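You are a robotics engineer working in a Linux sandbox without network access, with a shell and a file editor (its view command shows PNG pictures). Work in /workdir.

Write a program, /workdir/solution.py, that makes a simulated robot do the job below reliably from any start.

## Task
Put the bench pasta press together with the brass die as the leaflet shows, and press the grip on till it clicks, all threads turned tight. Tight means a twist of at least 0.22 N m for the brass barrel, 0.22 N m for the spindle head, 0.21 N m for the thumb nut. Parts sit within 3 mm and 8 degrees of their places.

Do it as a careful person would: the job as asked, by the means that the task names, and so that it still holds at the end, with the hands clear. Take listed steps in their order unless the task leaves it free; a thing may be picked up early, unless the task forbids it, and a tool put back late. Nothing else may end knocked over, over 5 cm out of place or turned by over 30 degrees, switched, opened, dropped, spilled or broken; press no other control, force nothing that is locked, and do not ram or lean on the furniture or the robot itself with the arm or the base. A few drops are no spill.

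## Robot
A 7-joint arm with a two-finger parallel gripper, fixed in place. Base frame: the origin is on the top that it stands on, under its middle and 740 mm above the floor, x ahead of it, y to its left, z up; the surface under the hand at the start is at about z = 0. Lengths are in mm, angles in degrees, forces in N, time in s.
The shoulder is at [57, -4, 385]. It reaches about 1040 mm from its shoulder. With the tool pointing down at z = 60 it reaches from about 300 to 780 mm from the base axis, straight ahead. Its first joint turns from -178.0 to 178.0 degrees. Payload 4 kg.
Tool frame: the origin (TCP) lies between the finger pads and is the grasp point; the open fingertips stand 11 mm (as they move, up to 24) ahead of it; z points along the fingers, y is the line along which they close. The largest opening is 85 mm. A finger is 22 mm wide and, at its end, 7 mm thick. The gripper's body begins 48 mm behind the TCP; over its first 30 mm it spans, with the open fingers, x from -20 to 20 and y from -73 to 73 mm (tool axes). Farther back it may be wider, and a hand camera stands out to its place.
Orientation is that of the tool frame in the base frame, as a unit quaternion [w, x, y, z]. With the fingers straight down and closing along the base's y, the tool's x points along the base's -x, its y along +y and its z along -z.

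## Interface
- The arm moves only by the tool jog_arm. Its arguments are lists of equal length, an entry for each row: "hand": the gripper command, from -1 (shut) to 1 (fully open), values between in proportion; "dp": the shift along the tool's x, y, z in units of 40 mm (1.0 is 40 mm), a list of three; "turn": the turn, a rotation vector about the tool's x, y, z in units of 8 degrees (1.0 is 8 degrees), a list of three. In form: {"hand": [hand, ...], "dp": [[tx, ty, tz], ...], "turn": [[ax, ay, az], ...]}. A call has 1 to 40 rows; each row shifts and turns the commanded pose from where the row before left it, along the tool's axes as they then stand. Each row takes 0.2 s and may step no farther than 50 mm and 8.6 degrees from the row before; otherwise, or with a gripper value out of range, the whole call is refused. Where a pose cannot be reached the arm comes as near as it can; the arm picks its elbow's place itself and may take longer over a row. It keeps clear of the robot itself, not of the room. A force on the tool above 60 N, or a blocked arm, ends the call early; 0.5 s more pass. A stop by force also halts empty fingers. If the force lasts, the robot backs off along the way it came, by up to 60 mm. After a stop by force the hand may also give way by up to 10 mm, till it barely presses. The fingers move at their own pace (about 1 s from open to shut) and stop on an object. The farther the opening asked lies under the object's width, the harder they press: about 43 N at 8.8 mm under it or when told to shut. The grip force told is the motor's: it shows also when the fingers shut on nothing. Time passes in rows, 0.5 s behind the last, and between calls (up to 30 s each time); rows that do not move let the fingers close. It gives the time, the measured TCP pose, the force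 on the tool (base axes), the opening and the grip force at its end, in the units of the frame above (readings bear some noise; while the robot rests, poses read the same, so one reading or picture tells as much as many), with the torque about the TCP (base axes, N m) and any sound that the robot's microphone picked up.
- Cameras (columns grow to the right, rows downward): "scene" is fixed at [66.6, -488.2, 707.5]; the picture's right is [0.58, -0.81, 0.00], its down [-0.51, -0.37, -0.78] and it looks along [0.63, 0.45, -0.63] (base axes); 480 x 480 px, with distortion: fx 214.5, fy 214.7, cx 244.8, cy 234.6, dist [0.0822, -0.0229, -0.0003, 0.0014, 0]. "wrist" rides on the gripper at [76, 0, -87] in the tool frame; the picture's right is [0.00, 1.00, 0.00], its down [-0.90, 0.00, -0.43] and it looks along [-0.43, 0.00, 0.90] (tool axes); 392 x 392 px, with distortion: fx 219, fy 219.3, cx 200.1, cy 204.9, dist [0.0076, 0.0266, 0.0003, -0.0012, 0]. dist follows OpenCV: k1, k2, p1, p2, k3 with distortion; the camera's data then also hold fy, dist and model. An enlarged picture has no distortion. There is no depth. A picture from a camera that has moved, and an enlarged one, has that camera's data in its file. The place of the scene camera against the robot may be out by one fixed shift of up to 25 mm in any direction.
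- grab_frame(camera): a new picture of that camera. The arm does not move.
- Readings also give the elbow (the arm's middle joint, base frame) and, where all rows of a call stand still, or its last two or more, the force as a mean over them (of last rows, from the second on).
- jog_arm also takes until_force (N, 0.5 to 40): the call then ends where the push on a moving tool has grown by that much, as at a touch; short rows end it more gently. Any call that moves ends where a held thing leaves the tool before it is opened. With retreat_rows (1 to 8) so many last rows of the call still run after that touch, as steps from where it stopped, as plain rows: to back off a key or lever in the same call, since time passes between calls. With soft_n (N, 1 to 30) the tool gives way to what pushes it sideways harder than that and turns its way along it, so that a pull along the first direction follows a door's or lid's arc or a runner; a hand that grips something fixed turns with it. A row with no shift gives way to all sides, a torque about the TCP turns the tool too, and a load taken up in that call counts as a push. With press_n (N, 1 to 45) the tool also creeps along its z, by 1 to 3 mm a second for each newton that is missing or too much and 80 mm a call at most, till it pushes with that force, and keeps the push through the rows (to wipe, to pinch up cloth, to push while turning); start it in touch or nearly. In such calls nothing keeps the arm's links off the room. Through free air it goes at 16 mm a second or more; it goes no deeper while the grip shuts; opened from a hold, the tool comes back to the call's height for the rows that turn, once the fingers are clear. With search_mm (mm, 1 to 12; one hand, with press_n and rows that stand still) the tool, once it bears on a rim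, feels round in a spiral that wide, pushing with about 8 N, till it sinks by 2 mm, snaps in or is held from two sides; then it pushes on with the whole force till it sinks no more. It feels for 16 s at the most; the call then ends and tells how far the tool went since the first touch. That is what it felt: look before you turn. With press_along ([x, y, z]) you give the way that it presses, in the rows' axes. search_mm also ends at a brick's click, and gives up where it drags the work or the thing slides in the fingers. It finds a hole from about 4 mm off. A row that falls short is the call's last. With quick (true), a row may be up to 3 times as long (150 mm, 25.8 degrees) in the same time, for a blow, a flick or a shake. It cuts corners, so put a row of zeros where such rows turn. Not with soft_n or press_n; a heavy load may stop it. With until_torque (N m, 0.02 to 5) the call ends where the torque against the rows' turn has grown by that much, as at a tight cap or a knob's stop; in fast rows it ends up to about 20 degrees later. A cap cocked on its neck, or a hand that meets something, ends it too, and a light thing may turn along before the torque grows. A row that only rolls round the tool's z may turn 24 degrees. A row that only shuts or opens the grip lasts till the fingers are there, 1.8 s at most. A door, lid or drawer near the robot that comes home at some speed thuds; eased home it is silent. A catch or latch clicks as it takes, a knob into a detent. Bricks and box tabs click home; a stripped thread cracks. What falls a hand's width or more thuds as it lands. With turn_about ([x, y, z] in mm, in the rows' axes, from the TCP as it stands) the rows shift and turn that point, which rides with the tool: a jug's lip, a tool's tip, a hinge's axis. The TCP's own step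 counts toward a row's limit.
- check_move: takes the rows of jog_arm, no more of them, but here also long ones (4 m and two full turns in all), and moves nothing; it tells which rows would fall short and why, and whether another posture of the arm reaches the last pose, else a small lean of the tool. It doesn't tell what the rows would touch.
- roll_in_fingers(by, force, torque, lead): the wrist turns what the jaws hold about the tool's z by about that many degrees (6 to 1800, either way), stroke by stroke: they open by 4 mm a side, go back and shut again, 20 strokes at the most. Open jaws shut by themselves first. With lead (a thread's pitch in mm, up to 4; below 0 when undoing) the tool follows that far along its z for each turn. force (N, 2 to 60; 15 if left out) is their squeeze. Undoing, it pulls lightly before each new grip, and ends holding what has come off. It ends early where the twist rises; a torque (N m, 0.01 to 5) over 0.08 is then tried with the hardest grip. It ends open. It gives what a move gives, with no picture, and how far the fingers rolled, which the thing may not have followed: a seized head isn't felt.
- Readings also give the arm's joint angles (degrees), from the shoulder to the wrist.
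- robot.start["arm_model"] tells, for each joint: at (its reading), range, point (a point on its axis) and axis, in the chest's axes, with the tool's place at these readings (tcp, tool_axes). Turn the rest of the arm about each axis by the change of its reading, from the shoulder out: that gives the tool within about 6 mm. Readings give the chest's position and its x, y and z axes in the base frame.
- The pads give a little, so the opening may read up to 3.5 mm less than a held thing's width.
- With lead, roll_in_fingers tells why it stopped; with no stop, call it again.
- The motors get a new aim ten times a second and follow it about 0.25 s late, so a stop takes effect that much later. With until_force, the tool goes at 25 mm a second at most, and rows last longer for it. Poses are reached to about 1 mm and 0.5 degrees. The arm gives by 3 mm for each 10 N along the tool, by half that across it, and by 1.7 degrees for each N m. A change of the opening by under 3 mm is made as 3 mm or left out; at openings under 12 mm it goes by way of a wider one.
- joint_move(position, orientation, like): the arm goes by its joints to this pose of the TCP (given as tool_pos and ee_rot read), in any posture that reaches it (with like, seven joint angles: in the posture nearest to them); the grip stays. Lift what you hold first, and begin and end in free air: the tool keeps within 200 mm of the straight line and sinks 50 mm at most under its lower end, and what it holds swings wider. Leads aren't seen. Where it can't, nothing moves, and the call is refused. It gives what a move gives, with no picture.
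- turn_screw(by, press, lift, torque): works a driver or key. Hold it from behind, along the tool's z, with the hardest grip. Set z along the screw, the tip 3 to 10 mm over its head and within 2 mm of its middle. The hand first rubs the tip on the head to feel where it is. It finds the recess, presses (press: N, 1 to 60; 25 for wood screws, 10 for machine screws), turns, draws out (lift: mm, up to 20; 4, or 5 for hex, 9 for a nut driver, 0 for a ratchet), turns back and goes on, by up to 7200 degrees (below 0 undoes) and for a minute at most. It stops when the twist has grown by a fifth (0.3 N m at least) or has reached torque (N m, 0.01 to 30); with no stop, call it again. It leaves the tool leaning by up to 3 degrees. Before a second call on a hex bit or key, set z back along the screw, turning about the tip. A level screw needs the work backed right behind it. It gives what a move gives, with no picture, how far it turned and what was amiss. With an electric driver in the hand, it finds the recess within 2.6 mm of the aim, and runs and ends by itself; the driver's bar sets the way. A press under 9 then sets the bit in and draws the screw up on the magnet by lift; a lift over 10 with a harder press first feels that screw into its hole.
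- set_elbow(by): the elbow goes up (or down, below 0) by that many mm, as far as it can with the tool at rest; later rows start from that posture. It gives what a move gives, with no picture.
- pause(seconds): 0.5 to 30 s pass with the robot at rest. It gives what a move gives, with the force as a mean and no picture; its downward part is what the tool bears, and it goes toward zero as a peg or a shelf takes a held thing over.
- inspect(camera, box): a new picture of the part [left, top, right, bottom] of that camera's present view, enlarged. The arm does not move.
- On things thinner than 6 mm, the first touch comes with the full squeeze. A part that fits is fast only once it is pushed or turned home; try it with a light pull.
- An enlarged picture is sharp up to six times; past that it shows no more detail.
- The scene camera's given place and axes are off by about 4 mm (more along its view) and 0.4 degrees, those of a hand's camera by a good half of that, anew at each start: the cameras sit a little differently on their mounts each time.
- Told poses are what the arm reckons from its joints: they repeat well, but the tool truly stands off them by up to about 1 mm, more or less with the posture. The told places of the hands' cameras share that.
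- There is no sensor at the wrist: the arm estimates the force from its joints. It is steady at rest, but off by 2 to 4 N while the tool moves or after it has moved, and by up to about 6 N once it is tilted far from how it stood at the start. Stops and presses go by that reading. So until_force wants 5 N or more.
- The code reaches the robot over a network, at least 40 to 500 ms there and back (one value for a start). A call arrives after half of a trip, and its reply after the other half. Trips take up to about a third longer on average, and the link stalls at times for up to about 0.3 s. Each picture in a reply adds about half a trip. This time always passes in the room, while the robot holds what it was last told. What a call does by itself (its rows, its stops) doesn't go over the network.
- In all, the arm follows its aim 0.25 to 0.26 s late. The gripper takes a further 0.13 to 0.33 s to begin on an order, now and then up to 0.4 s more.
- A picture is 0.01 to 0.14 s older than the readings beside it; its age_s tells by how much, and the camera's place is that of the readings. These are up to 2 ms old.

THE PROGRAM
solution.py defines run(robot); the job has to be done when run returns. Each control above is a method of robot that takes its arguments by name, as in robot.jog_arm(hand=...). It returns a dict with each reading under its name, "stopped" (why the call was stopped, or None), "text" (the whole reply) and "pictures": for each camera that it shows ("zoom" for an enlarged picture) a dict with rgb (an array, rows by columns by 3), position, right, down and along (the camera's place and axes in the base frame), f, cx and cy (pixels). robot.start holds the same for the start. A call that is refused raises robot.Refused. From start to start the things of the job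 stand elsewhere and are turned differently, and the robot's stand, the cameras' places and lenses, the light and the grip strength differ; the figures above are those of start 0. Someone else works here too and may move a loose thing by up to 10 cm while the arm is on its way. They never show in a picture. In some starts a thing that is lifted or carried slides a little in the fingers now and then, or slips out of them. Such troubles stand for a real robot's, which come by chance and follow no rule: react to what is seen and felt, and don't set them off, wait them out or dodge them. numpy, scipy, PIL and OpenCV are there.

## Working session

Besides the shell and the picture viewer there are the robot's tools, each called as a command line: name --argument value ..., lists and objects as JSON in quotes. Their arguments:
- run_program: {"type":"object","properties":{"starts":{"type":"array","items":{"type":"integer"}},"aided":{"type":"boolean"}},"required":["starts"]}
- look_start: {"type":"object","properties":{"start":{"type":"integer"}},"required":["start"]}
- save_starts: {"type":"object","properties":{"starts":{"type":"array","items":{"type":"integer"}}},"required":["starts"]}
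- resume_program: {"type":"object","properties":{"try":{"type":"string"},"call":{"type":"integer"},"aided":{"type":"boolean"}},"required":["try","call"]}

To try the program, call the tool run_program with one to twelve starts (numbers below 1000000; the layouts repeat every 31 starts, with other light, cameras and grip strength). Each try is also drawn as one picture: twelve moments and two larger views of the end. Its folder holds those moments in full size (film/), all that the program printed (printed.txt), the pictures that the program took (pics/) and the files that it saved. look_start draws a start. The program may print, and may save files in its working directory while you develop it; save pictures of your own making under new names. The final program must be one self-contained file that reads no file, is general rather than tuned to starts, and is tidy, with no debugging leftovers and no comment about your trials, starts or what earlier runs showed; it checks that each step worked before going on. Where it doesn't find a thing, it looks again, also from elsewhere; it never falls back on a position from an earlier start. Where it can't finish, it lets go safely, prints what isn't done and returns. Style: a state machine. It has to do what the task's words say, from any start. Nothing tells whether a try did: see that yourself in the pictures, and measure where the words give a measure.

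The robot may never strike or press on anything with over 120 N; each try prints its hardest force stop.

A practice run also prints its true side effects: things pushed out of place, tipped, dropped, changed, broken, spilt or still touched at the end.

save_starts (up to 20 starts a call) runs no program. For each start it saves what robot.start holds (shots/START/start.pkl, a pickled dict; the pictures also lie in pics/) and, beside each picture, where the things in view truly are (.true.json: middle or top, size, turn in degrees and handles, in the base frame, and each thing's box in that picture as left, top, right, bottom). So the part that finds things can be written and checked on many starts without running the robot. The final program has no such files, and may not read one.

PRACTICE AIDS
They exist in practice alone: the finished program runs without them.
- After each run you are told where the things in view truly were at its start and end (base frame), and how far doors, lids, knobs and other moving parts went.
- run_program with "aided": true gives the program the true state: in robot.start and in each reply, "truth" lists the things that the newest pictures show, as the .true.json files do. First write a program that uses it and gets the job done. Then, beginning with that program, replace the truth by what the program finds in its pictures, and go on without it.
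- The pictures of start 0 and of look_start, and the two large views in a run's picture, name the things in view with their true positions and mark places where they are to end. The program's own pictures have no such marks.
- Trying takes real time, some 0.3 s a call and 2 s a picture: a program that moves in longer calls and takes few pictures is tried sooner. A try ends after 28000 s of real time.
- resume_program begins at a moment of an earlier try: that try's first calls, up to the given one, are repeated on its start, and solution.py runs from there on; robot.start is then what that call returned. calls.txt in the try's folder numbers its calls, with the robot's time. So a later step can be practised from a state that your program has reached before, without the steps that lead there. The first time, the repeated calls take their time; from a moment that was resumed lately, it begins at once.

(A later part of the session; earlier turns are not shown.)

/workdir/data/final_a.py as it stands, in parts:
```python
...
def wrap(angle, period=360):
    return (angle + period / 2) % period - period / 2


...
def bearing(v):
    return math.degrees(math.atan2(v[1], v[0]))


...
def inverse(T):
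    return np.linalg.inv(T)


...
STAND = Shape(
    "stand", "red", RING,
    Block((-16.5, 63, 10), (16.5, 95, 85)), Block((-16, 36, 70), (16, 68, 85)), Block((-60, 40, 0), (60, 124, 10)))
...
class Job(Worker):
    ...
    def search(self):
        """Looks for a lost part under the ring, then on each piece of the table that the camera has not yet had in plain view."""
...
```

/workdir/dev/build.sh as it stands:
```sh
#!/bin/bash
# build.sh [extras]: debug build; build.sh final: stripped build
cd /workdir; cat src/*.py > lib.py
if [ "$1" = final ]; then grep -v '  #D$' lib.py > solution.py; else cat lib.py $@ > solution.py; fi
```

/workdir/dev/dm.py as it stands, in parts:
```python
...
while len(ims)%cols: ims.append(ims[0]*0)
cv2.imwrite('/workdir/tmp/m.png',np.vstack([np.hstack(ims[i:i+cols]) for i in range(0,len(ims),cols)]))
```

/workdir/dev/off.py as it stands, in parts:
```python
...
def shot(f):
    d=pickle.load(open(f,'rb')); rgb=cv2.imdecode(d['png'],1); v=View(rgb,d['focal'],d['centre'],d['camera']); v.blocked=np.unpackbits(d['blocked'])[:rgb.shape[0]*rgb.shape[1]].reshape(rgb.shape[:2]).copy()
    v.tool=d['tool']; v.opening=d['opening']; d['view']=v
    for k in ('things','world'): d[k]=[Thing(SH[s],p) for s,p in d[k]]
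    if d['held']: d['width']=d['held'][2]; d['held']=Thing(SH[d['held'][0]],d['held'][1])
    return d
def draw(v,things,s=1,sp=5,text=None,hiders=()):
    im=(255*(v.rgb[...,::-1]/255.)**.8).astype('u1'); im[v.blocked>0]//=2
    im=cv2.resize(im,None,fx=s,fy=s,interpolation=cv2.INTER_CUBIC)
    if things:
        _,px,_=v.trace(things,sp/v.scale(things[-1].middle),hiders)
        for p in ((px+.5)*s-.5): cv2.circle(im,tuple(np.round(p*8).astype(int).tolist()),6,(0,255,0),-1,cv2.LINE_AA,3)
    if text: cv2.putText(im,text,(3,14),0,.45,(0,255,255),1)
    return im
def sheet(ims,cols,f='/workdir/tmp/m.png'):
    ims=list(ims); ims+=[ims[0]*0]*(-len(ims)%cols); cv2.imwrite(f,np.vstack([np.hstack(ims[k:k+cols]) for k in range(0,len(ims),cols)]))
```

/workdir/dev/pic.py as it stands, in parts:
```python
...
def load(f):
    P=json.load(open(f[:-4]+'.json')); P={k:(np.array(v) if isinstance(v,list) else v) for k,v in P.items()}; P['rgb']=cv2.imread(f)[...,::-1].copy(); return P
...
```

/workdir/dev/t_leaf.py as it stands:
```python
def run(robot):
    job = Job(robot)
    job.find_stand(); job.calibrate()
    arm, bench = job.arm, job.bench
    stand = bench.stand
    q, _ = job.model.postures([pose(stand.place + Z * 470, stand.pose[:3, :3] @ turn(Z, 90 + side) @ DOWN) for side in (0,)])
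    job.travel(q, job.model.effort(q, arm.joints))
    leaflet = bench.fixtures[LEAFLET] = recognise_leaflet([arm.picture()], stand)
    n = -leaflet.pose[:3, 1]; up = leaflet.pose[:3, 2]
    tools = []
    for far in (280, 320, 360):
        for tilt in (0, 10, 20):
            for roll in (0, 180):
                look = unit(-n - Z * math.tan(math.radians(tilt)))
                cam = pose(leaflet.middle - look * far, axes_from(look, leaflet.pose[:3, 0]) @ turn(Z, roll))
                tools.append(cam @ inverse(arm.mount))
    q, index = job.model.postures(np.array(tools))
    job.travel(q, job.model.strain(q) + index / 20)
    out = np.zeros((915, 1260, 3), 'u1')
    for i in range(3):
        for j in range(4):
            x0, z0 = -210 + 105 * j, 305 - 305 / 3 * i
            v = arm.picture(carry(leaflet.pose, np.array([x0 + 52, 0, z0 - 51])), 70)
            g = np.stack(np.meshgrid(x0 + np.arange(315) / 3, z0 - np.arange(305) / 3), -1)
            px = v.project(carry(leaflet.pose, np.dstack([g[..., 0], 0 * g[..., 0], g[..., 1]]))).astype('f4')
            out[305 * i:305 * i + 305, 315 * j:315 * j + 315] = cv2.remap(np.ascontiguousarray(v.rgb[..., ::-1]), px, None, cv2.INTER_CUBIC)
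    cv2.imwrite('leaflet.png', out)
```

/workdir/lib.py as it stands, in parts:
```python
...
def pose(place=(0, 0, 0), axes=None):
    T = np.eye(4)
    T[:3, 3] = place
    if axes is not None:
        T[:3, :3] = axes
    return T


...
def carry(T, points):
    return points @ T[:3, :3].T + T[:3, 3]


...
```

```bash
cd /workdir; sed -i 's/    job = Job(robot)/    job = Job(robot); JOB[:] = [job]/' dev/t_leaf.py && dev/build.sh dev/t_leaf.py
```

```text
(no output)
```

run_program --starts '[15]' --aided true

```text
start 15: the program ran to its end; ended at 77 s after 33 calls; force stops 0; side effects: none; picture: runs/048_start15/film.png
truly, at the start (base frame, mm): brass die middle [304.0, 312.0, 9.0], turned -45.0 degrees; piston middle [18.0, 436.0, 21.0], turned -11.0 degrees; crank arm middle [333.0, 185.0, 14.0], turned -172.0 degrees; brass barrel middle [171.0, 398.0, 33.0], turned 144.0 degrees; spindle head middle [536.0, 290.0, 19.0], turned -59.0 degrees; thumb nut middle [610.0, 129.0, 10.0], turned 171.0 degrees; wooden grip middle [702.0, 331.0, 13.0], turned -154.0 degrees; crank rest middle [592.0, 215.0, 6.0], turned 0.0 degrees
truly, at the end (base frame, mm): piston middle [18.0, 436.0, 21.0], turned -11.0 degrees; brass barrel middle [171.0, 398.0, 33.0], turned 144.0 degrees; spindle head middle [536.0, 290.0, 19.0], turned -59.0 degrees; thumb nut middle [610.0, 129.0, 10.0], turned 171.0 degrees; wooden grip middle [702.0, 331.0, 13.0], turned -154.0 degrees; leaflet middle [295.0, 596.0, 133.0], turned -5.0 degrees; blue die middle [120.0, 210.0, 9.0], turned 0.0 degrees
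```

```bash
cd /workdir && cp data/final_a.py solution.py && ls runs/048*/
```

```text
calls.txt
dbg
film
film.png
leaflet.png
log.txt
pics
printed.txt
solution.py
```

View /workdir/runs/048_start15/leaflet.png

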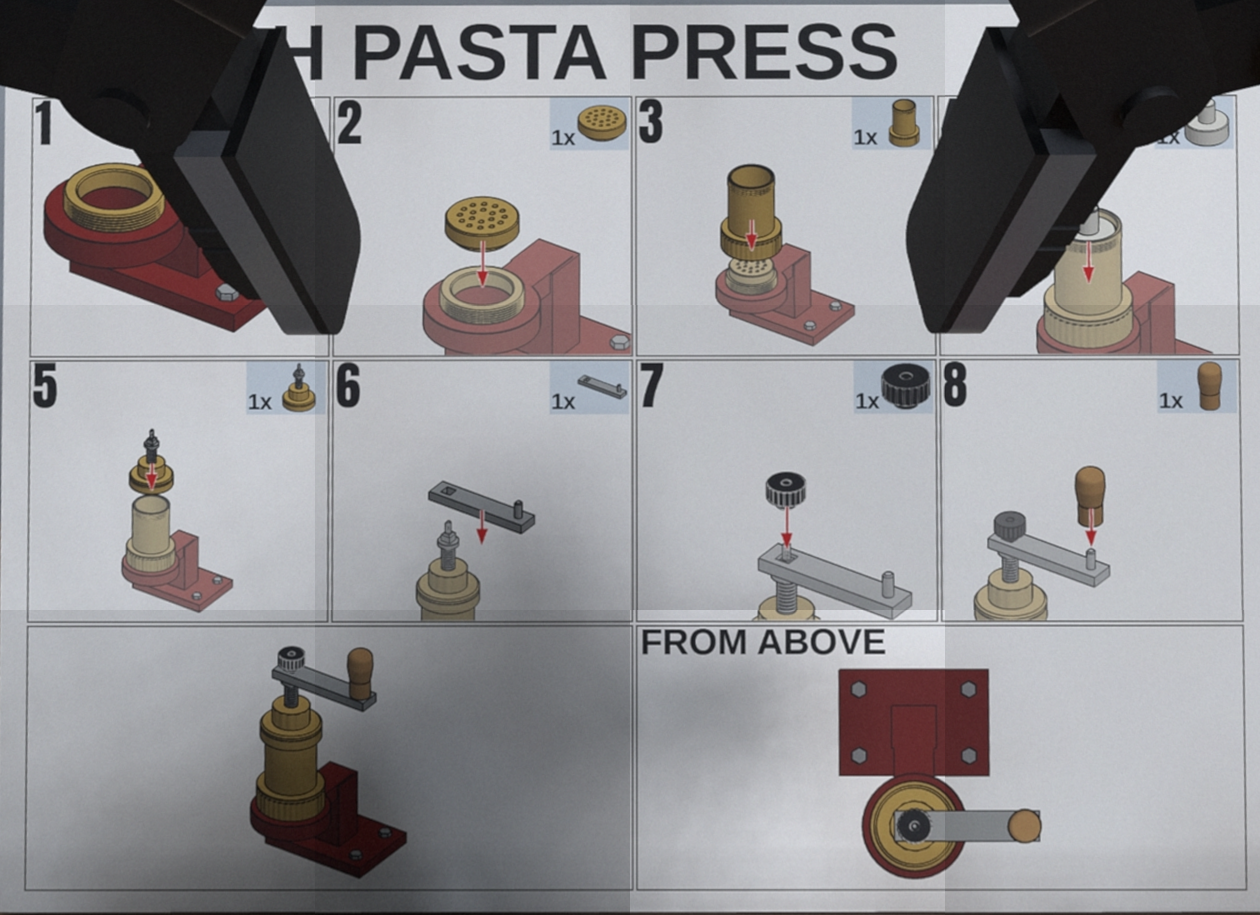

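```bash
cd /workdir && md5sum solution.py data/final_a.py
```

```text
9a92389611898e218113153170f8ced5  solution.py
9a92389611898e218113153170f8ced5  data/final_a.py
```

run_program --starts '[180,181,182,183,184,185,186,187,188,189,190,191]'

```text
start 180: the program ran to its end; ended at 1526 s after 538 calls; force stops 0; side effects: none; picture: runs/049_start180/film.png
truly, at the start (base frame, mm): brass die middle [216.0, 339.0, 9.0], turned -122.0 degrees; piston middle [311.0, -105.0, 21.0], turned 141.0 degrees; crank arm middle [568.0, -133.0, 14.0], turned 45.0 degrees; brass barrel middle [362.0, -7.0, 33.0], turned 84.0 degrees; spindle head middle [440.0, -103.0, 19.0], turned -147.0 degrees; thumb nut middle [618.0, -267.0, 10.0], turned -31.0 degrees; wooden grip middle [713.0, -249.0, 13.0], turned 132.0 degrees; leaflet middle [558.0, 284.0, 133.0], turned -47.0 degrees
truly, at the end (base frame, mm): crank arm middle [427.0, -34.0, 258.0], turned -77.0 degrees; brass barrel middle [417.0, 7.0, 138.0], turned 162.0 degrees; spindle head middle [417.0, 7.0, 220.0], turned 104.0 degrees; thumb nut middle [417.0, 7.0, 264.0], turned 8.0 degrees; wooden grip middle [438.0, -78.0, 280.0], turned -109.0 degrees; crank rest middle [500.0, -196.0, 6.0], turned -45.0 degrees
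The press is together: its threads are tight and the grip has clicked on.

start 181: the program ran to its end; ended at 1256 s after 402 calls; force stops 0; side effects: none; picture: runs/049_start181/film.png
truly, at the start (base frame, mm): brass die middle [382.0, 140.0, 9.0], turned -9.0 degrees; piston middle [195.0, 358.0, 21.0], turned -57.0 degrees; crank arm middle [670.0, 94.0, 14.0], turned 179.0 degrees; brass barrel middle [230.0, 174.0, 33.0], turned -33.0 degrees; spindle head middle [732.0, 290.0, 19.0], turned 10.0 degrees; thumb nut middle [571.0, 271.0, 10.0], turned -22.0 degrees; wooden grip middle [486.0, 292.0, 13.0], turned -99.0 degrees; crank rest middle [542.0, 165.0, 6.0], turned 0.0 degrees
truly, at the end (base frame, mm): crank arm middle [380.0, 263.0, 258.0], turned 17.0 degrees; brass barrel middle [340.0, 250.0, 138.0], turned 120.0 degrees; spindle head middle [340.0, 250.0, 220.0], turned 108.0 degrees; thumb nut middle [340.0, 250.0, 264.0], turned -62.0 degrees; wooden grip middle [424.0, 276.0, 280.0], turned -60.0 degrees
The press is together: its threads are tight and the grip has clicked on.

start 182: the program ran to its end; ended at 1185 s after 427 calls; force stops 0; side effects: none; picture: runs/049_start182/film.png
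truly, at the start (base frame, mm): brass die middle [97.0, 302.0, 9.0], turned -136.0 degrees; piston middle [293.0, 225.0, 21.0], turned 135.0 degrees; crank arm middle [474.0, 187.0, 26.0], turned -146.0 degrees; brass barrel middle [260.0, 345.0, 33.0], turned 117.0 degrees; spindle head middle [644.0, 339.0, 19.0], turned -14.0 degrees; thumb nut middle [492.0, 360.0, 10.0], turned -130.0 degrees; wooden grip middle [651.0, 230.0, 13.0], turned -81.0 degrees; crank rest middle [467.0, 166.0, 6.0], turned 8.0 degrees
truly, at the end (base frame, mm): crank arm middle [432.0, 301.0, 258.0], turned 1.0 degrees; brass barrel middle [390.0, 300.0, 138.0], turned -45.0 degrees; spindle head middle [390.0, 300.0, 220.0], turned 92.0 degrees; thumb nut middle [390.0, 300.0, 264.0], turned -148.0 degrees; wooden grip middle [478.0, 302.0, 280.0], turned -60.0 degrees; crank rest middle [467.0, 166.0, 6.0], turned 8.0 degrees
The press is together: its threads are tight and the grip has clicked on.

start 183: the program ran to its end; ended at 1213 s after 399 calls; force stops 0; side effects: none; picture: runs/049_start183/film.png
truly, at the start (base frame, mm): brass die middle [153.0, 304.0, 9.0], turned 19.0 degrees; piston middle [18.0, 345.0, 21.0], turned -2.0 degrees; crank arm middle [498.0, 311.0, 14.0], turned 171.0 degrees; brass barrel middle [329.0, 186.0, 33.0], turned -78.0 degrees; spindle head middle [647.0, 232.0, 19.0], turned -143.0 degrees; thumb nut middle [563.0, 251.0, 10.0], turned 7.0 degrees; wooden grip middle [438.0, 106.0, 13.0], turned 20.0 degrees; leaflet middle [302.0, 593.0, 133.0], turned 3.0 degrees
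truly, at the end (base frame, mm): crank arm middle [331.0, 306.0, 258.0], turned 8.0 degrees; brass barrel middle [290.0, 300.0, 138.0], turned 135.0 degrees; spindle head middle [290.0, 300.0, 220.0], turned -81.0 degrees; thumb nut middle [290.0, 300.0, 264.0], turned 18.0 degrees; wooden grip middle [377.0, 313.0, 280.0], turned -68.0 degrees; leaflet middle [302.0, 593.0, 133.0], turned 3.0 degrees; crank rest middle [492.0, 215.0, 6.0], turned 0.0 degrees
The press is together: its threads are tight and the grip has clicked on.

start 184: the program ran to its end; ended at 1359 s after 482 calls; force stops 0; side effects: none; picture: runs/049_start184/film.png
truly, at the start (base frame, mm): brass die middle [705.0, -260.0, 9.0], turned 6.0 degrees; piston middle [422.0, -126.0, 21.0], turned -153.0 degrees; crank arm middle [417.0, 19.0, 21.0], turned -109.0 degrees; brass barrel middle [619.0, -368.0, 33.0], turned 100.0 degrees; spindle head middle [554.0, -290.0, 19.0], turned -104.0 degrees; thumb nut middle [630.0, -125.0, 10.0], turned -10.0 degrees; wooden grip middle [466.0, 137.0, 13.0], turned 155.0 degrees; crank rest middle [408.0, 19.0, 6.0], turned 162.0 degrees
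truly, at the end (base frame, mm): crank arm middle [481.0, -183.0, 258.0], turned 119.0 degrees; brass barrel middle [502.0, -219.0, 138.0], turned -105.0 degrees; spindle head middle [502.0, -219.0, 220.0], turned 30.0 degrees; thumb nut middle [502.0, -219.0, 264.0], turned -26.0 degrees; wooden grip middle [459.0, -143.0, 280.0], turned 94.0 degrees; leaflet middle [297.0, -377.0, 133.0], turned 134.0 degrees
The press is together: its threads are tight and the grip has clicked on.

start 185: the program ran to its end; ended at 1100 s after 410 calls; force stops 0; side effects: none; picture: runs/049_start185/film.png
truly, at the start (base frame, mm): brass die middle [663.0, 359.0, 9.0], turned -180.0 degrees; piston middle [733.0, 113.0, 21.0], turned -4.0 degrees; crank arm middle [368.0, 378.0, 14.0], turned 93.0 degrees; brass barrel middle [659.0, 225.0, 33.0], turned 121.0 degrees; spindle head middle [512.0, 285.0, 19.0], turned 79.0 degrees; thumb nut middle [179.0, 230.0, 10.0], turned 159.0 degrees; wooden grip middle [270.0, 437.0, 13.0], turned 166.0 degrees; leaflet middle [525.0, -82.0, 133.0], turned -174.0 degrees; crank rest middle [308.0, 285.0, 6.0], turned -180.0 degrees
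truly, at the end (base frame, mm): crank arm middle [473.0, 180.0, 258.0], turned -151.0 degrees; brass barrel middle [510.0, 200.0, 138.0], turned -74.0 degrees; spindle head middle [510.0, 200.0, 220.0], turned -151.0 degrees; thumb nut middle [510.0, 200.0, 264.0], turned 151.0 degrees; wooden grip middle [433.0, 157.0, 280.0], turned 146.0 degrees; leaflet middle [525.0, -82.0, 133.0], turned -174.0 degrees
The press is together: its threads are tight and the grip has clicked on.

start 186: the program ran to its end; ended at 1203 s after 401 calls; force stops 0; side effects: none; picture: runs/049_start186/film.png
truly, at the start (base frame, mm): brass die middle [373.0, -124.0, 9.0], turned -12.0 degrees; piston middle [317.0, 188.0, 21.0], turned -28.0 degrees; crank arm middle [700.0, -289.0, 14.0], turned 49.0 degrees; brass barrel middle [257.0, 31.0, 33.0], turned 158.0 degrees; spindle head middle [777.0, -35.0, 19.0], turned 13.0 degrees; thumb nut middle [520.0, -112.0, 10.0], turned 83.0 degrees; wooden grip middle [663.0, -211.0, 13.0], turned 138.0 degrees; leaflet middle [531.0, 257.0, 133.0], turned -29.0 degrees; crank rest middle [500.0, -196.0, 6.0], turned -45.0 degrees
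truly, at the end (base frame, mm): crank arm middle [444.0, -25.0, 258.0], turned -51.0 degrees; brass barrel middle [417.0, 7.0, 138.0], turned 120.0 degrees; spindle head middle [417.0, 7.0, 220.0], turned 130.0 degrees; thumb nut middle [417.0, 7.0, 264.0], turned 106.0 degrees; wooden grip middle [473.0, -61.0, 280.0], turned 85.0 degrees; crank rest middle [500.0, -196.0, 6.0], turned -45.0 degrees
The press is together: its threads are tight and the grip has clicked on.

start 187: the program ran to its end; ended at 1111 s after 375 calls; force stops 0; side effects: none; picture: runs/049_start187/film.png
truly, at the start (base frame, mm): brass die middle [282.0, 270.0, 9.0], turned -134.0 degrees; piston middle [148.0, 403.0, 21.0], turned -80.0 degrees; crank arm middle [541.0, 183.0, 14.0], turned -12.0 degrees; brass barrel middle [354.0, 92.0, 33.0], turned -157.0 degrees; spindle head middle [495.0, 321.0, 19.0], turned 27.0 degrees; thumb nut middle [641.0, 144.0, 10.0], turned -93.0 degrees; wooden grip middle [750.0, 199.0, 13.0], turned 145.0 degrees
truly, at the end (base frame, mm): crank arm middle [420.0, 330.0, 258.0], turned 45.0 degrees; brass barrel middle [390.0, 300.0, 138.0], turned -75.0 degrees; spindle head middle [390.0, 300.0, 220.0], turned -44.0 degrees; thumb nut middle [390.0, 300.0, 264.0], turned -115.0 degrees; wooden grip middle [452.0, 362.0, 280.0], turned 138.0 degrees; leaflet middle [370.0, 574.0, 133.0], turned -4.0 degrees
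The press is together: its threads are tight and the grip has clicked on.

start 188: the program ran to its end; ended at 1130 s after 385 calls; force stops 0; side effects: none; picture: runs/049_start188/film.png
truly, at the start (base frame, mm): brass die middle [250.0, 256.0, 9.0], turned 158.0 degrees; piston middle [87.0, 347.0, 21.0], turned 13.0 degrees; crank arm middle [643.0, 146.0, 26.0], turned 145.0 degrees; brass barrel middle [510.0, 308.0, 33.0], turned 147.0 degrees; spindle head middle [477.0, 105.0, 19.0], turned -86.0 degrees; thumb nut middle [674.0, 281.0, 10.0], turned 123.0 degrees; wooden grip middle [613.0, 420.0, 13.0], turned 147.0 degrees; leaflet middle [336.0, 533.0, 133.0], turned 7.0 degrees; blue die middle [120.0, 160.0, 9.0], turned 0.0 degrees
truly, at the end (base frame, mm): crank arm middle [427.0, 270.0, 258.0], turned 29.0 degrees; brass barrel middle [390.0, 250.0, 138.0], turned -46.0 degrees; spindle head middle [390.0, 250.0, 220.0], turned 120.0 degrees; thumb nut middle [390.0, 250.0, 264.0], turned 159.0 degrees; wooden grip middle [467.0, 293.0, 280.0], turned 116.0 degrees; leaflet middle [336.0, 533.0, 133.0], turned 7.0 degrees
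The press is together: its threads are tight and the grip has clicked on.

start 189: the program ran to its end; ended at 1270 s after 445 calls; force stops 0; side effects: none; picture: runs/049_start189/film.png
truly, at the start (base frame, mm): brass die middle [287.0, 303.0, 9.0], turned -22.0 degrees; piston middle [120.0, 325.0, 21.0], turned -11.0 degrees; crank arm middle [759.0, 103.0, 14.0], turned -63.0 degrees; brass barrel middle [470.0, 208.0, 33.0], turned 127.0 degrees; spindle head middle [555.0, 392.0, 19.0], turned 122.0 degrees; thumb nut middle [609.0, 319.0, 10.0], turned -60.0 degrees; wooden grip middle [681.0, 292.0, 13.0], turned -46.0 degrees; leaflet middle [356.0, 560.0, 133.0], turned 2.0 degrees; blue die middle [170.0, 160.0, 9.0], turned 0.0 degrees
truly, at the end (base frame, mm): crank arm middle [472.0, 223.0, 258.0], turned -41.0 degrees; brass barrel middle [440.0, 250.0, 138.0], turned 153.0 degrees; spindle head middle [440.0, 250.0, 220.0], turned 49.0 degrees; thumb nut middle [440.0, 250.0, 264.0], turned -99.0 degrees; wooden grip middle [506.0, 192.0, 280.0], turned -75.0 degrees; crank rest middle [642.0, 165.0, 6.0], turned 0.0 degrees
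The press is together: its threads are tight and the grip has clicked on.

start 190: the program ran to its end; ended at 1481 s after 480 calls; force stops 0; side effects: bp rest was pushed out of place; picture: runs/049_start190/film.png
truly, at the start (base frame, mm): brass die middle [471.0, -283.0, 9.0], turned -79.0 degrees; piston middle [319.0, 273.0, 21.0], turned 58.0 degrees; crank arm middle [574.0, 52.0, 14.0], turned 140.0 degrees; brass barrel middle [253.0, 171.0, 33.0], turned 142.0 degrees; spindle head middle [633.0, -144.0, 19.0], turned -44.0 degrees; thumb nut middle [375.0, -47.0, 10.0], turned 77.0 degrees; wooden grip middle [684.0, -227.0, 13.0], turned -139.0 degrees; leaflet middle [669.0, 191.0, 133.0], turned -42.0 degrees; crank rest middle [571.0, -266.0, 6.0], turned -45.0 degrees; blue die middle [233.0, 64.0, 9.0], turned -45.0 degrees
truly, at the end (base frame, mm): crank arm middle [499.0, -104.0, 258.0], turned -76.0 degrees; brass barrel middle [488.0, -64.0, 138.0], turned -180.0 degrees; spindle head middle [488.0, -64.0, 220.0], turned -165.0 degrees; thumb nut middle [488.0, -64.0, 264.0], turned 67.0 degrees; wooden grip middle [510.0, -149.0, 280.0], turned -115.0 degrees
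The press is together: its threads are tight and the grip has clicked on.

start 191: the program ran to its end; ended at 1159 s after 381 calls; force stops 0; side effects: none; picture: runs/049_start191/film.png
truly, at the start (base frame, mm): brass die middle [167.0, 306.0, 9.0], turned -32.0 degrees; piston middle [339.0, 240.0, 21.0], turned 122.0 degrees; crank arm middle [602.0, 118.0, 14.0], turned 36.0 degrees; brass barrel middle [79.0, 508.0, 33.0], turned -111.0 degrees; spindle head middle [789.0, 307.0, 19.0], turned -1.0 degrees; thumb nut middle [457.0, 260.0, 10.0], turned 121.0 degrees; wooden grip middle [533.0, 338.0, 13.0], turned 85.0 degrees; leaflet middle [477.0, 583.0, 133.0], turned -5.0 degrees; crank rest middle [592.0, 215.0, 6.0], turned 0.0 degrees
truly, at the end (base frame, mm): crank arm middle [426.0, 278.0, 258.0], turned -32.0 degrees; brass barrel middle [390.0, 300.0, 138.0], turned -76.0 degrees; spindle head middle [390.0, 300.0, 220.0], turned 59.0 degrees; thumb nut middle [390.0, 300.0, 264.0], turned 97.0 degrees; wooden grip middle [465.0, 254.0, 280.0], turned 118.0 degrees; crank rest middle [592.0, 215.0, 6.0], turned 0.0 degrees
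The press is together: its threads are tight and the grip has clicked on.
```

```bash
cd /workdir; grep -H pause runs/049_start*/calls.txt | sed 's/runs.049_//; s/.calls.txt//' | tr '\n' ';'; cat > dev/seq.py <<'E'
import glob,cv2,sys,numpy as np
# seq.py RUN FIRST LAST COLS SIZE: zoom pictures by call number; red label = a pause came just before
run,a,b,cols,size=sys.argv[1],*map(int,sys.argv[2:6])
L=[l.split() for l in open(f'/workdir/runs/{run}/calls.txt')]
ins=[int(l[0]) for l in L if l[-1]=='inspect']; pa=[int(l[0]) for l in L if l[-1]=='pause']; P=sorted(glob.glob(f'/workdir/runs/{run}/pics/*_zoom.png')); ims=[]
for k,(n,f) in enumerate(zip(ins,P)):
    if a<=n<=b:
        im=cv2.resize(cv2.imread(f),(size,size),interpolation=cv2.INTER_AREA)
        cv2.putText(im,str(n),(3,14),0,.5,(0,0,255) if any(ins[k-1]<p<n for p in pa) else (0,255,255),1); ims.append(im)
ims+=[ims[0]*0]*(-len(ims)%cols)
cv2.imwrite('/workdir/tmp/m.png',np.vstack([np.hstack(ims[k:k+cols]) for k in range(0,len(ims),cols)]))
E
python dev/seq.py 049_start190 14 120 10 130
```

```text
start180:48 113.4 s pause;start180:100 220.5 s pause;start180:125 270.5 s pause;start180:151 321.5 s pause;start180:172 364.8 s pause;start184:52 110.0 s pause;start186:142 386.3 s pause;start189:87 176.3 s pause;start189:273 738.4 s pause;start190:77 176.7 s pause;start190:204 562.7 s pause;start190:323 943.8 s pause;
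```

View /workdir/tmp/m.png

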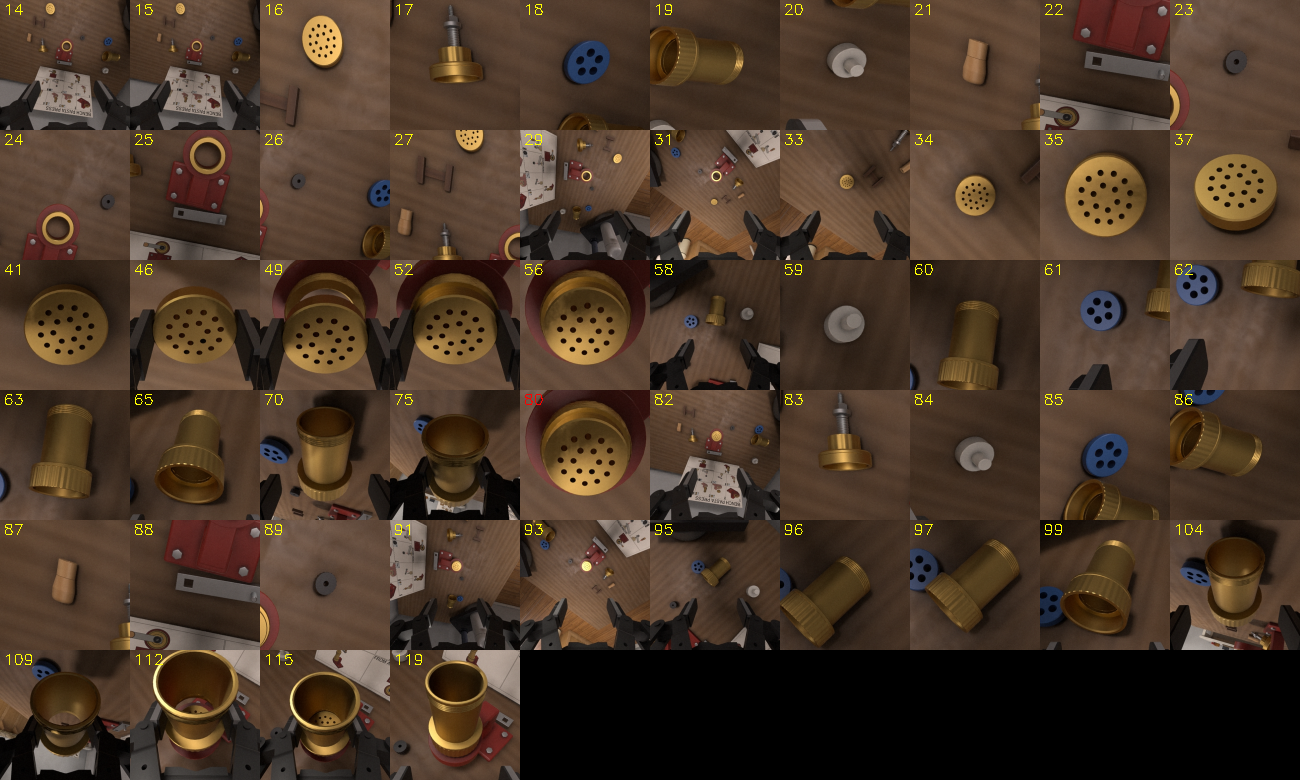

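View /workdir/runs/049_start190/film.png

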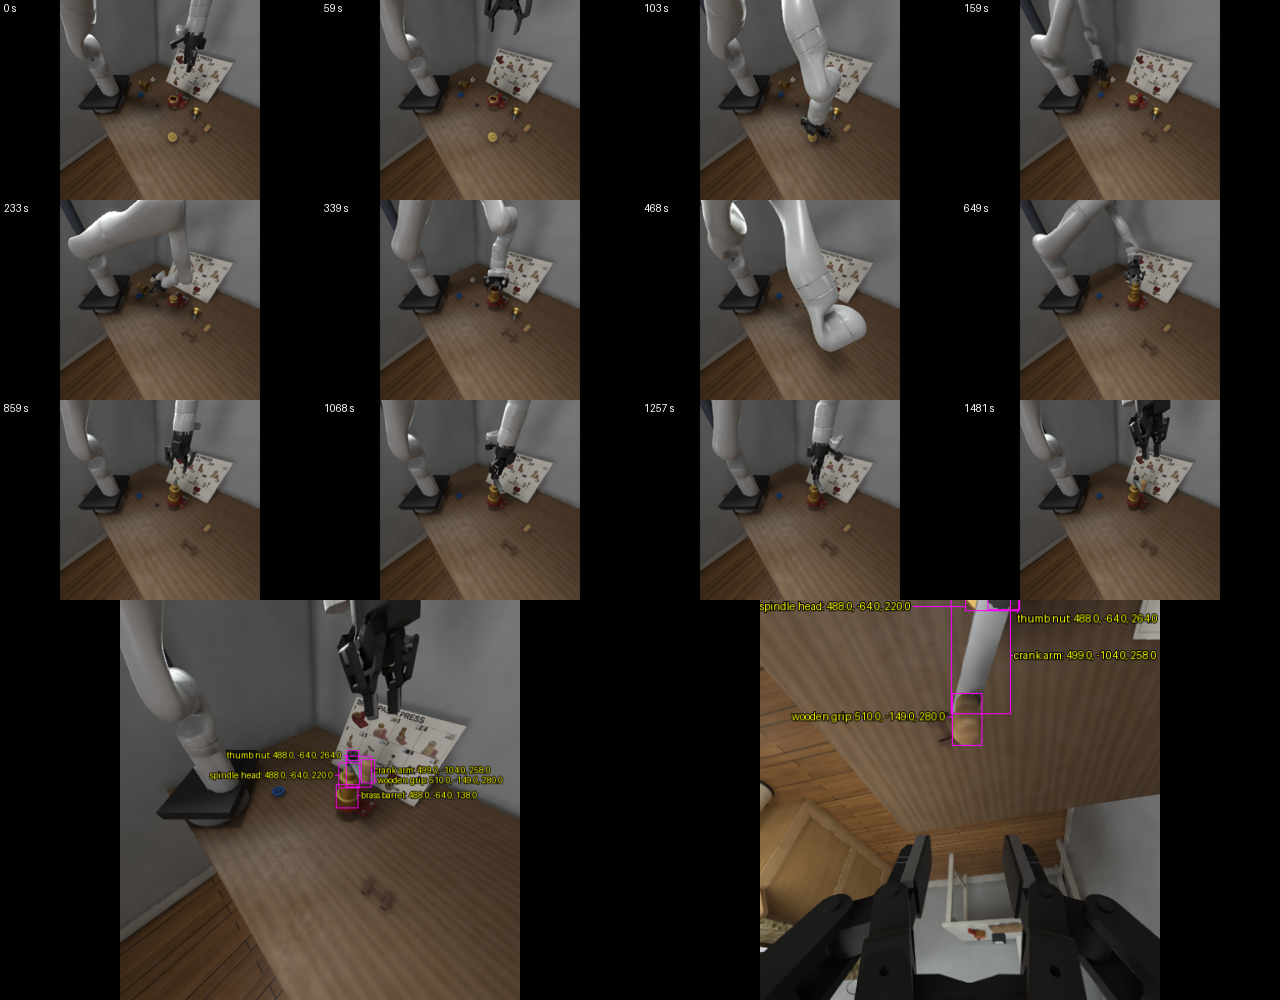

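```bash
cd /workdir && md5sum solution.py && awk '$1>=176 && $1<=212 {printf "%s:%s:%s ", $1,$2,$4}' runs/049_start190/calls.txt; python dev/seq.py 049_start190 176 235 7 190
```

```text
9a92389611898e218113153170f8ced5  solution.py
176:505.7:inspect 177:509.9:joint_move 178:511.5:joint_move 179:511.8:inspect 180:514.0:jog_arm 181:517.6:jog_arm 182:517.9:inspect 183:520.5:jog_arm 184:521.9:jog_arm 185:524.0:joint_move 186:526.1:joint_move 187:526.5:inspect 188:529.8:joint_move 189:530.1:inspect 190:530.7:inspect 191:532.0:inspect 192:532.8:inspect 193:535.8:joint_move 194:536.2:inspect 195:544.3:jog_arm 196:545.6:joint_move 197:546.0:inspect 198:547.8:jog_arm 199:550.3:jog_arm 200:552.5:jog_arm 201:556.2:jog_arm 202:556.6:inspect 203:559.8:joint_move 204:562.7:pause 205:564.7:jog_arm 206:568.8:joint_move 207:570.4:joint_move 208:570.8:inspect 209:581.8:joint_move 210:582.1:inspect 211:582.7:inspect 212:583.4:inspect 
```

View /workdir/tmp/m.png

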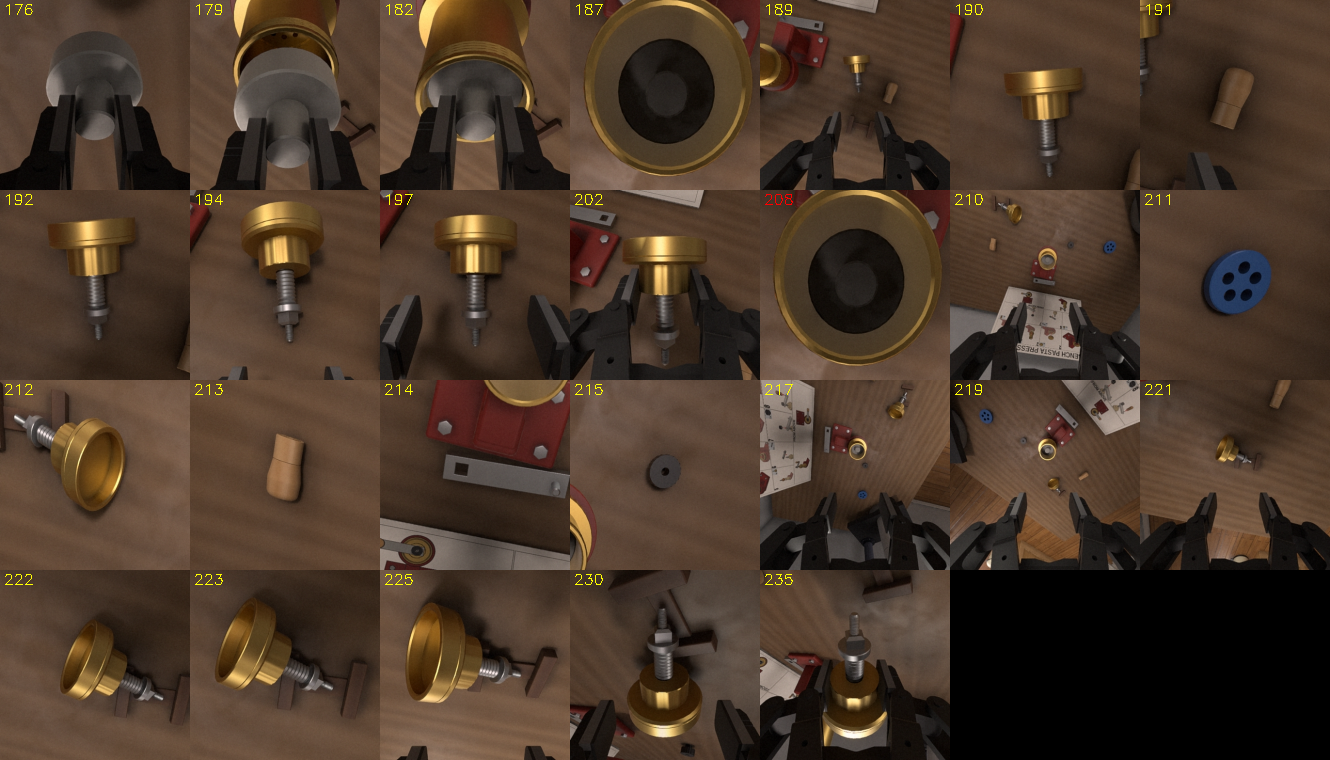

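```bash
cd /workdir
cat > tmp/r1.py <<'E'
import sys; sys.path.insert(0,'dev')
from off import *
import json,re,os
T={}
for d in glob.glob('shots/*/pics/*.true.json'):
    s=int(d.split('/')[1])%31; L=json.load(open(d)); L=L if isinstance(L,list) else L['things']
    for t in L:
        if t['name'] in('crank rest','blue die'): T[s,t['name']]=t
E={'crank rest':[],'blue die':[]}; miss=[]
for d in sorted(glob.glob('data/b03[79]/*/dbg')+glob.glob('runs/04[2-5]*/dbg')):
    s=int(re.search(r'start(\d+)',d)[1]); cks=sorted(glob.glob(d+'/*_ck_*.pkl'),key=lambda f:int(os.path.basename(f).split('_')[0]))
    for name,key in (('crank rest','fixtures'),('blue die','loose')):
        for f in cks:
            c=pickle.load(open(f,'rb'))
            if name in c[key]:
                P=c[key][name]; t=T.get((s%31,name)); st=inverse(c['fixtures'][STAND.name])@P
                if t: E[name].append((round(math.dist(P[:2,3],t['centre'][:2]),1),round(abs(wrap(bearing(P[:3,0])-t['yaw'],180)))*(key=='fixtures'),s%31))
                else: E[name].append((-1,np.round(st[:2,3]).tolist(),s%31))
                if f!=cks[3]: miss.append((name,d.split('/')[-2],os.path.basename(f)))
                break
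        else: miss.append((name,d.split('/')[-2],None))
for k,v in E.items():
    g=[e for e in v if e[0]>=0]; print(k,len(g),'worst',sorted(g)[-5:],'yaw',sorted(e[1] for e in g)[-5:],'no truth',sorted({str(e[1:]) for e in v if e[0]<0})[:14])
print(len(miss),miss[:14])
E
python tmp/r1.py; sed -n '/^class Shape/,/^def /p' src/10_shapes.py | head -70; sed -n 1,40p dev/dry.py | cut -c1-200
```

```text
crank rest 38 worst [(3.0, 0, 30), (3.1, 0, 2), (3.1, 0, 9), (372.9, 82, 21), (378.3, 76, 19)] yaw [1, 1, 1, 76, 82] no truth ['([200.0, 12.0], 7)', '([201.0, -87.0], 11)', '([201.0, 12.0], 7)', '([202.0, -84.0], 23)', '([202.0, -84.0], 28)', '([202.0, -85.0], 11)', '([202.0, -85.0], 22)', '([202.0, -85.0], 28)', '([202.0, -85.0], 5)', '([202.0, -86.0], 14)', '([202.0, -86.0], 24)', '([202.0, -86.0], 28)', '([202.0, -86.0], 5)', '([203.0, -84.0], 22)']
blue die 22 worst [(2.0, 0, 5), (2.3, 0, 7), (2.3, 0, 24), (2.8, 0, 1), (2.8, 0, 1)] yaw [0, 0, 0, 0, 0] no truth ['([-269.0, -89.0], 8)', '([-269.0, -90.0], 12)', '([-269.0, -90.0], 15)', '([-269.0, -90.0], 19)', '([-269.0, -91.0], 23)', '([-269.0, -92.0], 0)', '([-269.0, -92.0], 15)', '([-269.0, -92.0], 25)', '([-269.0, -93.0], 21)', '([-270.0, -89.0], 21)', '([-270.0, -90.0], 10)', '([-270.0, -90.0], 16)', '([-270.0, -90.0], 19)', '([-270.0, -90.0], 21)']
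17 [('crank rest', '037_start143', '062_ck_TAKE.pkl'), ('crank rest', '037_start144', None), ('blue die', '037_start144', None), ('crank rest', '037_start145', '064_ck_TAKE.pkl'), ('crank rest', '037_start146', '385_ck_TAKE.pkl'), ('crank rest', '037_start147', '359_ck_TAKE.pkl'), ('crank rest', '037_start148', '285_ck_TAKE.pkl'), ('crank rest', '037_start149', '230_ck_TAKE.pkl'), ('crank rest', '037_start150', '267_ck_TAKE.pkl'), ('blue die', '037_start150', None), ('crank rest', '037_start151', None), ('crank rest', '037_start152', '241_ck_TAKE.pkl'), ('crank rest', '037_start153', '267_ck_TAKE.pkl'), ('crank rest', '037_start154', '237_ck_TAKE.pkl')]
class Shape:
    """The solids of one kind of thing, in its own frame, with its colour."""

    def __init__(self, name, colour, *solids):
        self.name, self.colour, self.solids = name, colour, solids
        self.hulls = [hull for solid in solids if not solid.hollow for hull in solid.hulls()]
        self.corners = np.vstack(self.hulls)
        self.middle = (self.corners.min(0) + self.corners.max(0)) / 2
        self.height = self.corners[:, 2].max()
        self.radius = np.linalg.norm(self.corners - self.middle, axis=1).max()

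    def distance(self, points):
        result = np.inf
        for solid in self.solids:
            d = solid.distance(points)
            result = np.maximum(result, -d) if solid.hollow else np.minimum(result, d)
        return result


@dataclass(eq=False)
class Thing:
    """A shape at a pose."""

    shape: Shape
    pose: np.ndarray

    @property
    def place(self):
        return self.pose[:3, 3]

    @property
    def axis(self):
        return self.pose[:3, 2]

    @property
    def middle(self):
        return carry(self.pose, self.shape.middle)

    @property
    def bottom(self):
        return carry(self.pose, self.shape.corners)[:, 2].min()

    def moved(self, motion):
        return Thing(self.shape, motion @ self.pose)

    def distance(self, points, within=0.0):
        """Distances to the surface; those over `within` may come out too small."""
        offset = points - self.middle
        result = np.sqrt(np.einsum("...i,...i", offset, offset)) - self.shape.radius
        near = result < within
        result[near] = self.shape.distance(carry(inverse(self.pose), points[near]))
        return result


def in_sight(points, eye, things, step=2.5):
"""kinematic dry run with perfect perception"""
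import sys; sys.path[:0]=['/workdir/dev']
from off import *
import types, builtins
OK=lambda: Fit(np.eye(4),np.eye(4),1.,1000.)
lib.note=lambda *a:None; lib.checkpoint=lambda *a:None; lib.print=lambda *a:None
lib.refine=lambda t,v,h:(t,OK()); lib.fit=lambda *a,**k:OK(); lib.recognise=lambda *a:None; lib.recognise_rest=lambda *a:None
def mbp(p,*a): return p,OK()
lib.shows_white=lambda *a:True; mbp.tries=0; lib.measure_between_pads=mbp; lib.measure_mounted=lambda p,v,h:(p,OK())
EV=[]
def lg(*a):
    if a[0]=='=====': EV.append(a[1][:3].lower())
    if a[0]=='SETBACK': EV.append('!'+str(a[1]))
    if a[0]=='push': EV.append(f'<{a[1] and (a[1][0],a[1][2])}>')
    if a[0]=='plan': EV.append(f'[{a[1][0]}{a[2]}/{a[8]}/{a[10]}]')
lib.log=lg
class Dry(Job):
    def __init__(s,k):
        super().__init__(Fake(pickle.load(open(f'/workdir/shots/{k}/start.pkl','rb')))); a=s.arm; s.calibrated=True; s.PATIENCE=5
        a.picture=lambda *x:types.SimpleNamespace(eye=carry(a.tool,CAMERA_PLACE),n=0)
        def call(control,**k):
            if control=='joint_move':
                q=np.array(k['like']); r=s.router().rooms(np.linspace(a.joints,q,30)); 
                if r.min()<min(r[0].min(),r[-1].min(),3)-2.5: EV.append(f'!!graze{r.min():.0f}')
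                setq(s,q)
            if control=='roll_in_fingers': return 'twist'
            if control=='jog_arm':
                if s.held and k.get('until_force')==18:
                    r=min(s.router().rooms(s.model.polish(a.joints[None],(a.aim@pose(np.array(k['dp'][0])*40*n))[None,:3,3],a.aim[None,:3,:3])[0])[0,1:1+len(s.bench.things())].min() for n in range(1,l
                    if r<-2.5: EV.append(f'!!lift{r:.0f}')
                T=a.aim; q=a.joints
                for dp,tn in zip(k['dp'],k['turn']):
                    T=T@twist(np.r_[np.array(dp)*40,np.array(tn)*8]); q2,good=s.model.polish(q[None],T[None,:3,3],T[None,:3,:3],5)
                    if not good[0] or s.model.margin(q2).min()<0: EV.append('!!short'); break
                    q=q2[0]
                keep=a.aim; setq(s,q); a.aim=keep
                if arm_room(s.model,q[None],s.bench.things())[0]<0: EV.append('!!arm')
                w=(k['hand'][0]+1)*42.5
                a.reading['opening']=s.held_width if abs(s.held_width-12-w)<.01 or (s.held_width<12 and w==0) else w
                if k.get('press_n',0)>11: a.heard+='snap'
```

```bash
cd /workdir && cat > tmp/r2.py <<'E'
import sys; sys.path.insert(0,'dev')
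from off import *
import re,os
ims=[];S=[]
for d in sorted(glob.glob('data/b039/*/dbg')+glob.glob('runs/04[2-5]*/dbg')):
    run=d.split('/')[-2]; s=int(re.search(r'start(\d+)',d)[1])
    for k,f in enumerate(sorted(glob.glob(d+'/*_rest.pkl'))):
        x=shot(f); st=[t for t in x['world'] if t.shape is STAND][0]; r=x['things'][0]; p=carry(inverse(st.pose),r.place)
        n=int(os.path.basename(f)[:3]); m=re.search(rf'^rest {n} crank rest score ([\d.]+) len (\d+)',open(d[:-3]+'log.txt').read(),re.M)
        usual=math.dist(p[:2],(202,-85))<8 or math.dist(p[:2],(201,12))<8
        if usual: S.append((float(m[1]),int(m[2])))
        else:
            print(run,s%31,k,n,p[:2],round(wrap(bearing(r.pose[:3,0])-bearing(st.pose[:3,0]),180)),m[1],m[2])
            ims.append(cv2.resize(draw(x['view'],[r],text=f'{run} {n}'),(200,200),interpolation=cv2.INTER_AREA))
S=np.array(S); print(len(S),np.percentile(S[:,0],[0,5,25,50]).round(2).tolist(),np.percentile(S[:,1],[0,5,25,50]),np.percentile((S[:,0]-.35)*S[:,1],[0,5,25,50]))
sheet(ims[:18],6)
E
python tmp/r2.py; sed -n '40,200p' dev/dry.py | cut -c1-220
```

```text
039_start156 1 0 27 [218.  -83.3] 8 0.0 0
039_start156 1 1 239 [217.2 -84.5] 8 0.0 0
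039_start157 2 0 31 [242.9 -83.4] -31 0.0 0
039_start157 2 1 265 [242.3 -84. ] -32 0.0 0
039_start161 6 0 31 [229.7 -39.9] 18 0.0 0
039_start161 6 1 240 [229.1 -39. ] 18 0.0 0
039_start164 9 0 42 [212.1   1. ] -38 0.0 0
039_start164 9 1 364 [211.9   2.9] -38 0.0 0
039_start164 9 2 398 [213.5   0.4] -37 0.0 0
042_start1 1 0 27 [217.4 -83.4] 8 0.0 0
042_start17 17 1 618 [204.4 -97.2] 14 0.0 0
042_start9 9 0 27 [213.   -2.3] -38 0.0 0
043_start1 1 0 27 [218.3 -83.1] 8 0.0 0
043_start1 1 1 378 [219.9 -81.2] 8 0.0 0
043_start1 1 2 481 [219.  -80.8] 8 0.0 0
043_start2 2 0 59 [243.7 -81.6] -31 0.0 0
043_start2 2 1 520 [242.4 -84. ] -31 0.0 0
043_start23 23 1 545 [145.6 -84. ] -1 0.0 0
043_start29 29 0 27 [ 234.4 -100.7] 27 0.0 0
043_start29 29 1 389 [ 234.4 -100.8] 27 0.0 0
043_start5 5 3 539 [221.3 -96.9] -1 0.0 0
043_start9 9 0 27 [213.  -2.] -38 0.0 0
043_start9 9 1 407 [212.7   0.2] -39 0.0 0
043_start9 9 2 512 [211.7  -0.9] -38 0.0 0
044_start3 3 1 418 [ 201.7 -103. ] 0 0.0 0
044_start6 6 0 27 [230.2 -39.5] 18 0.0 0
044_start6 6 1 539 [229.8 -37.8] 18 0.0 0
044_start6 6 2 571 [229.7 -37.7] 18 0.0 0
49 [0.0, 0.0, 0.0, 0.0] [0. 0. 0. 0.] [0. 0. 0. 0.]
                if k.get('press_n',0)>11: a.heard+='snap'
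                if k.get('until_force')==6: return 'touch'
        a.call=call
    def sweep(s,found,*a): found.update({sh:1 for sh in s.bench.loose})
    def sight_square(s,v): pass
    def seek_rest(s,v): pass
    def park(s):
        sh=s.held.shape; r=super().park(); t=s.bench.loose[sh]
        if sh is CRANK and t.axis[2]>.3: s.bench.loose[sh]=Thing(sh,pose(t.middle*[1,1,0],turn(Z,bearing(t.pose[:3,0])))@resting(sh))
        EV.append('>%d'%angle_between(t.axis,Z)); return r
    def go(s,until=None):
        EV.clear(); st=s.next_task()
        while st is not State.DONE:
            if until and until in s.secured: return True
            EV.append(st.name[:3].lower())
            if st is State.GIVE_UP: s.give_up(); return False
            try: st=getattr(s,st.name.lower())()
            except Setback as e: EV.append('!'+str(e)); st=s.detour(State.RECOVER,str(e))
        return True
W=pickle.load(open('/workdir/data/worlds.pkl','rb'))
def world(k,n=0):
    j=Dry(k); b=j.bench; w={SH[x]:Thing(SH[x],p.copy()) for x,p in W[k].items()}
    b.set_stand(w.pop(STAND)); b.fixtures.update({s:w.pop(s) for s in (LEAFLET,REST) if s in w}); b.loose=w
    for st in STEPS[:n]:
        sh=st.shape; del b.loose[sh]; b.mounted[sh]=Thing(sh,b.seats(sh,st.home)[0][0]); b.mounted[sh].pose[:3,:3]=b.stand.pose[:3,:3]; j.secured.add(sh)
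    if n:
        q=j.model.postures(pose(b.stand.place+Z*400,axes_from(-Z,b.stand.place)))[0]; setq(j,q[np.argmin(j.model.strain(q))])
    return j
def put(j,sh,lie,rng,near,far=130):
    for _ in range(500):
        c=near+heading(rng.uniform(0,360))*rng.uniform(0,far)
        t=Thing(sh,pose(c*[1,1,0],turn(Z,rng.uniform(0,360)))@resting(sh,*lie[:2]))
        if clearance(carry(t.pose,sh.corners)[None],0.,j.bench.things(sh))[0]>2 and j.bench.on_table(t.middle): break
    j.bench.loose[sh]=t; j.bench.upset.add(sh); return t
short=lambda: ' '.join(k for k,_ in __import__('itertools').groupby(e for e in EV if e not in('loc','tak','che','fas','rec','mou','pre','fin','par','nud')))
if __name__=='__main__':
    mode,half=sys.argv[1],int(sys.argv[2])
    if mode=='all':
        for k in list(W)[half::2]:
            t=time.time(); j=world(k); ok=j.go(); builtins.print(k,ok,short(),round(time.time()-t),flush=True)
    else:
        rng=np.random.default_rng(half)
        for n,st in enumerate(STEPS):
            if mode!='drop' and mode not in st.shape.name: continue
            for lie in LIES[st.shape]:
                for rep in range(int(sys.argv[3])):
                    k=list(W)[rng.integers(len(W))]; t0=time.time(); j=world(k,n)
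                    t=put(j,st.shape,lie,rng,j.bench.stand.place if rep%2 else j.bench.loose[st.shape].middle)
                    ok=j.go(st.shape); builtins.print(st.shape.name,lie[:2],k,carry(inverse(j.bench.stand.pose),t.middle)[:2].round(),'OK' if ok else 'FAIL',short()[:230],round(time.time()-t0),flush=True)
```

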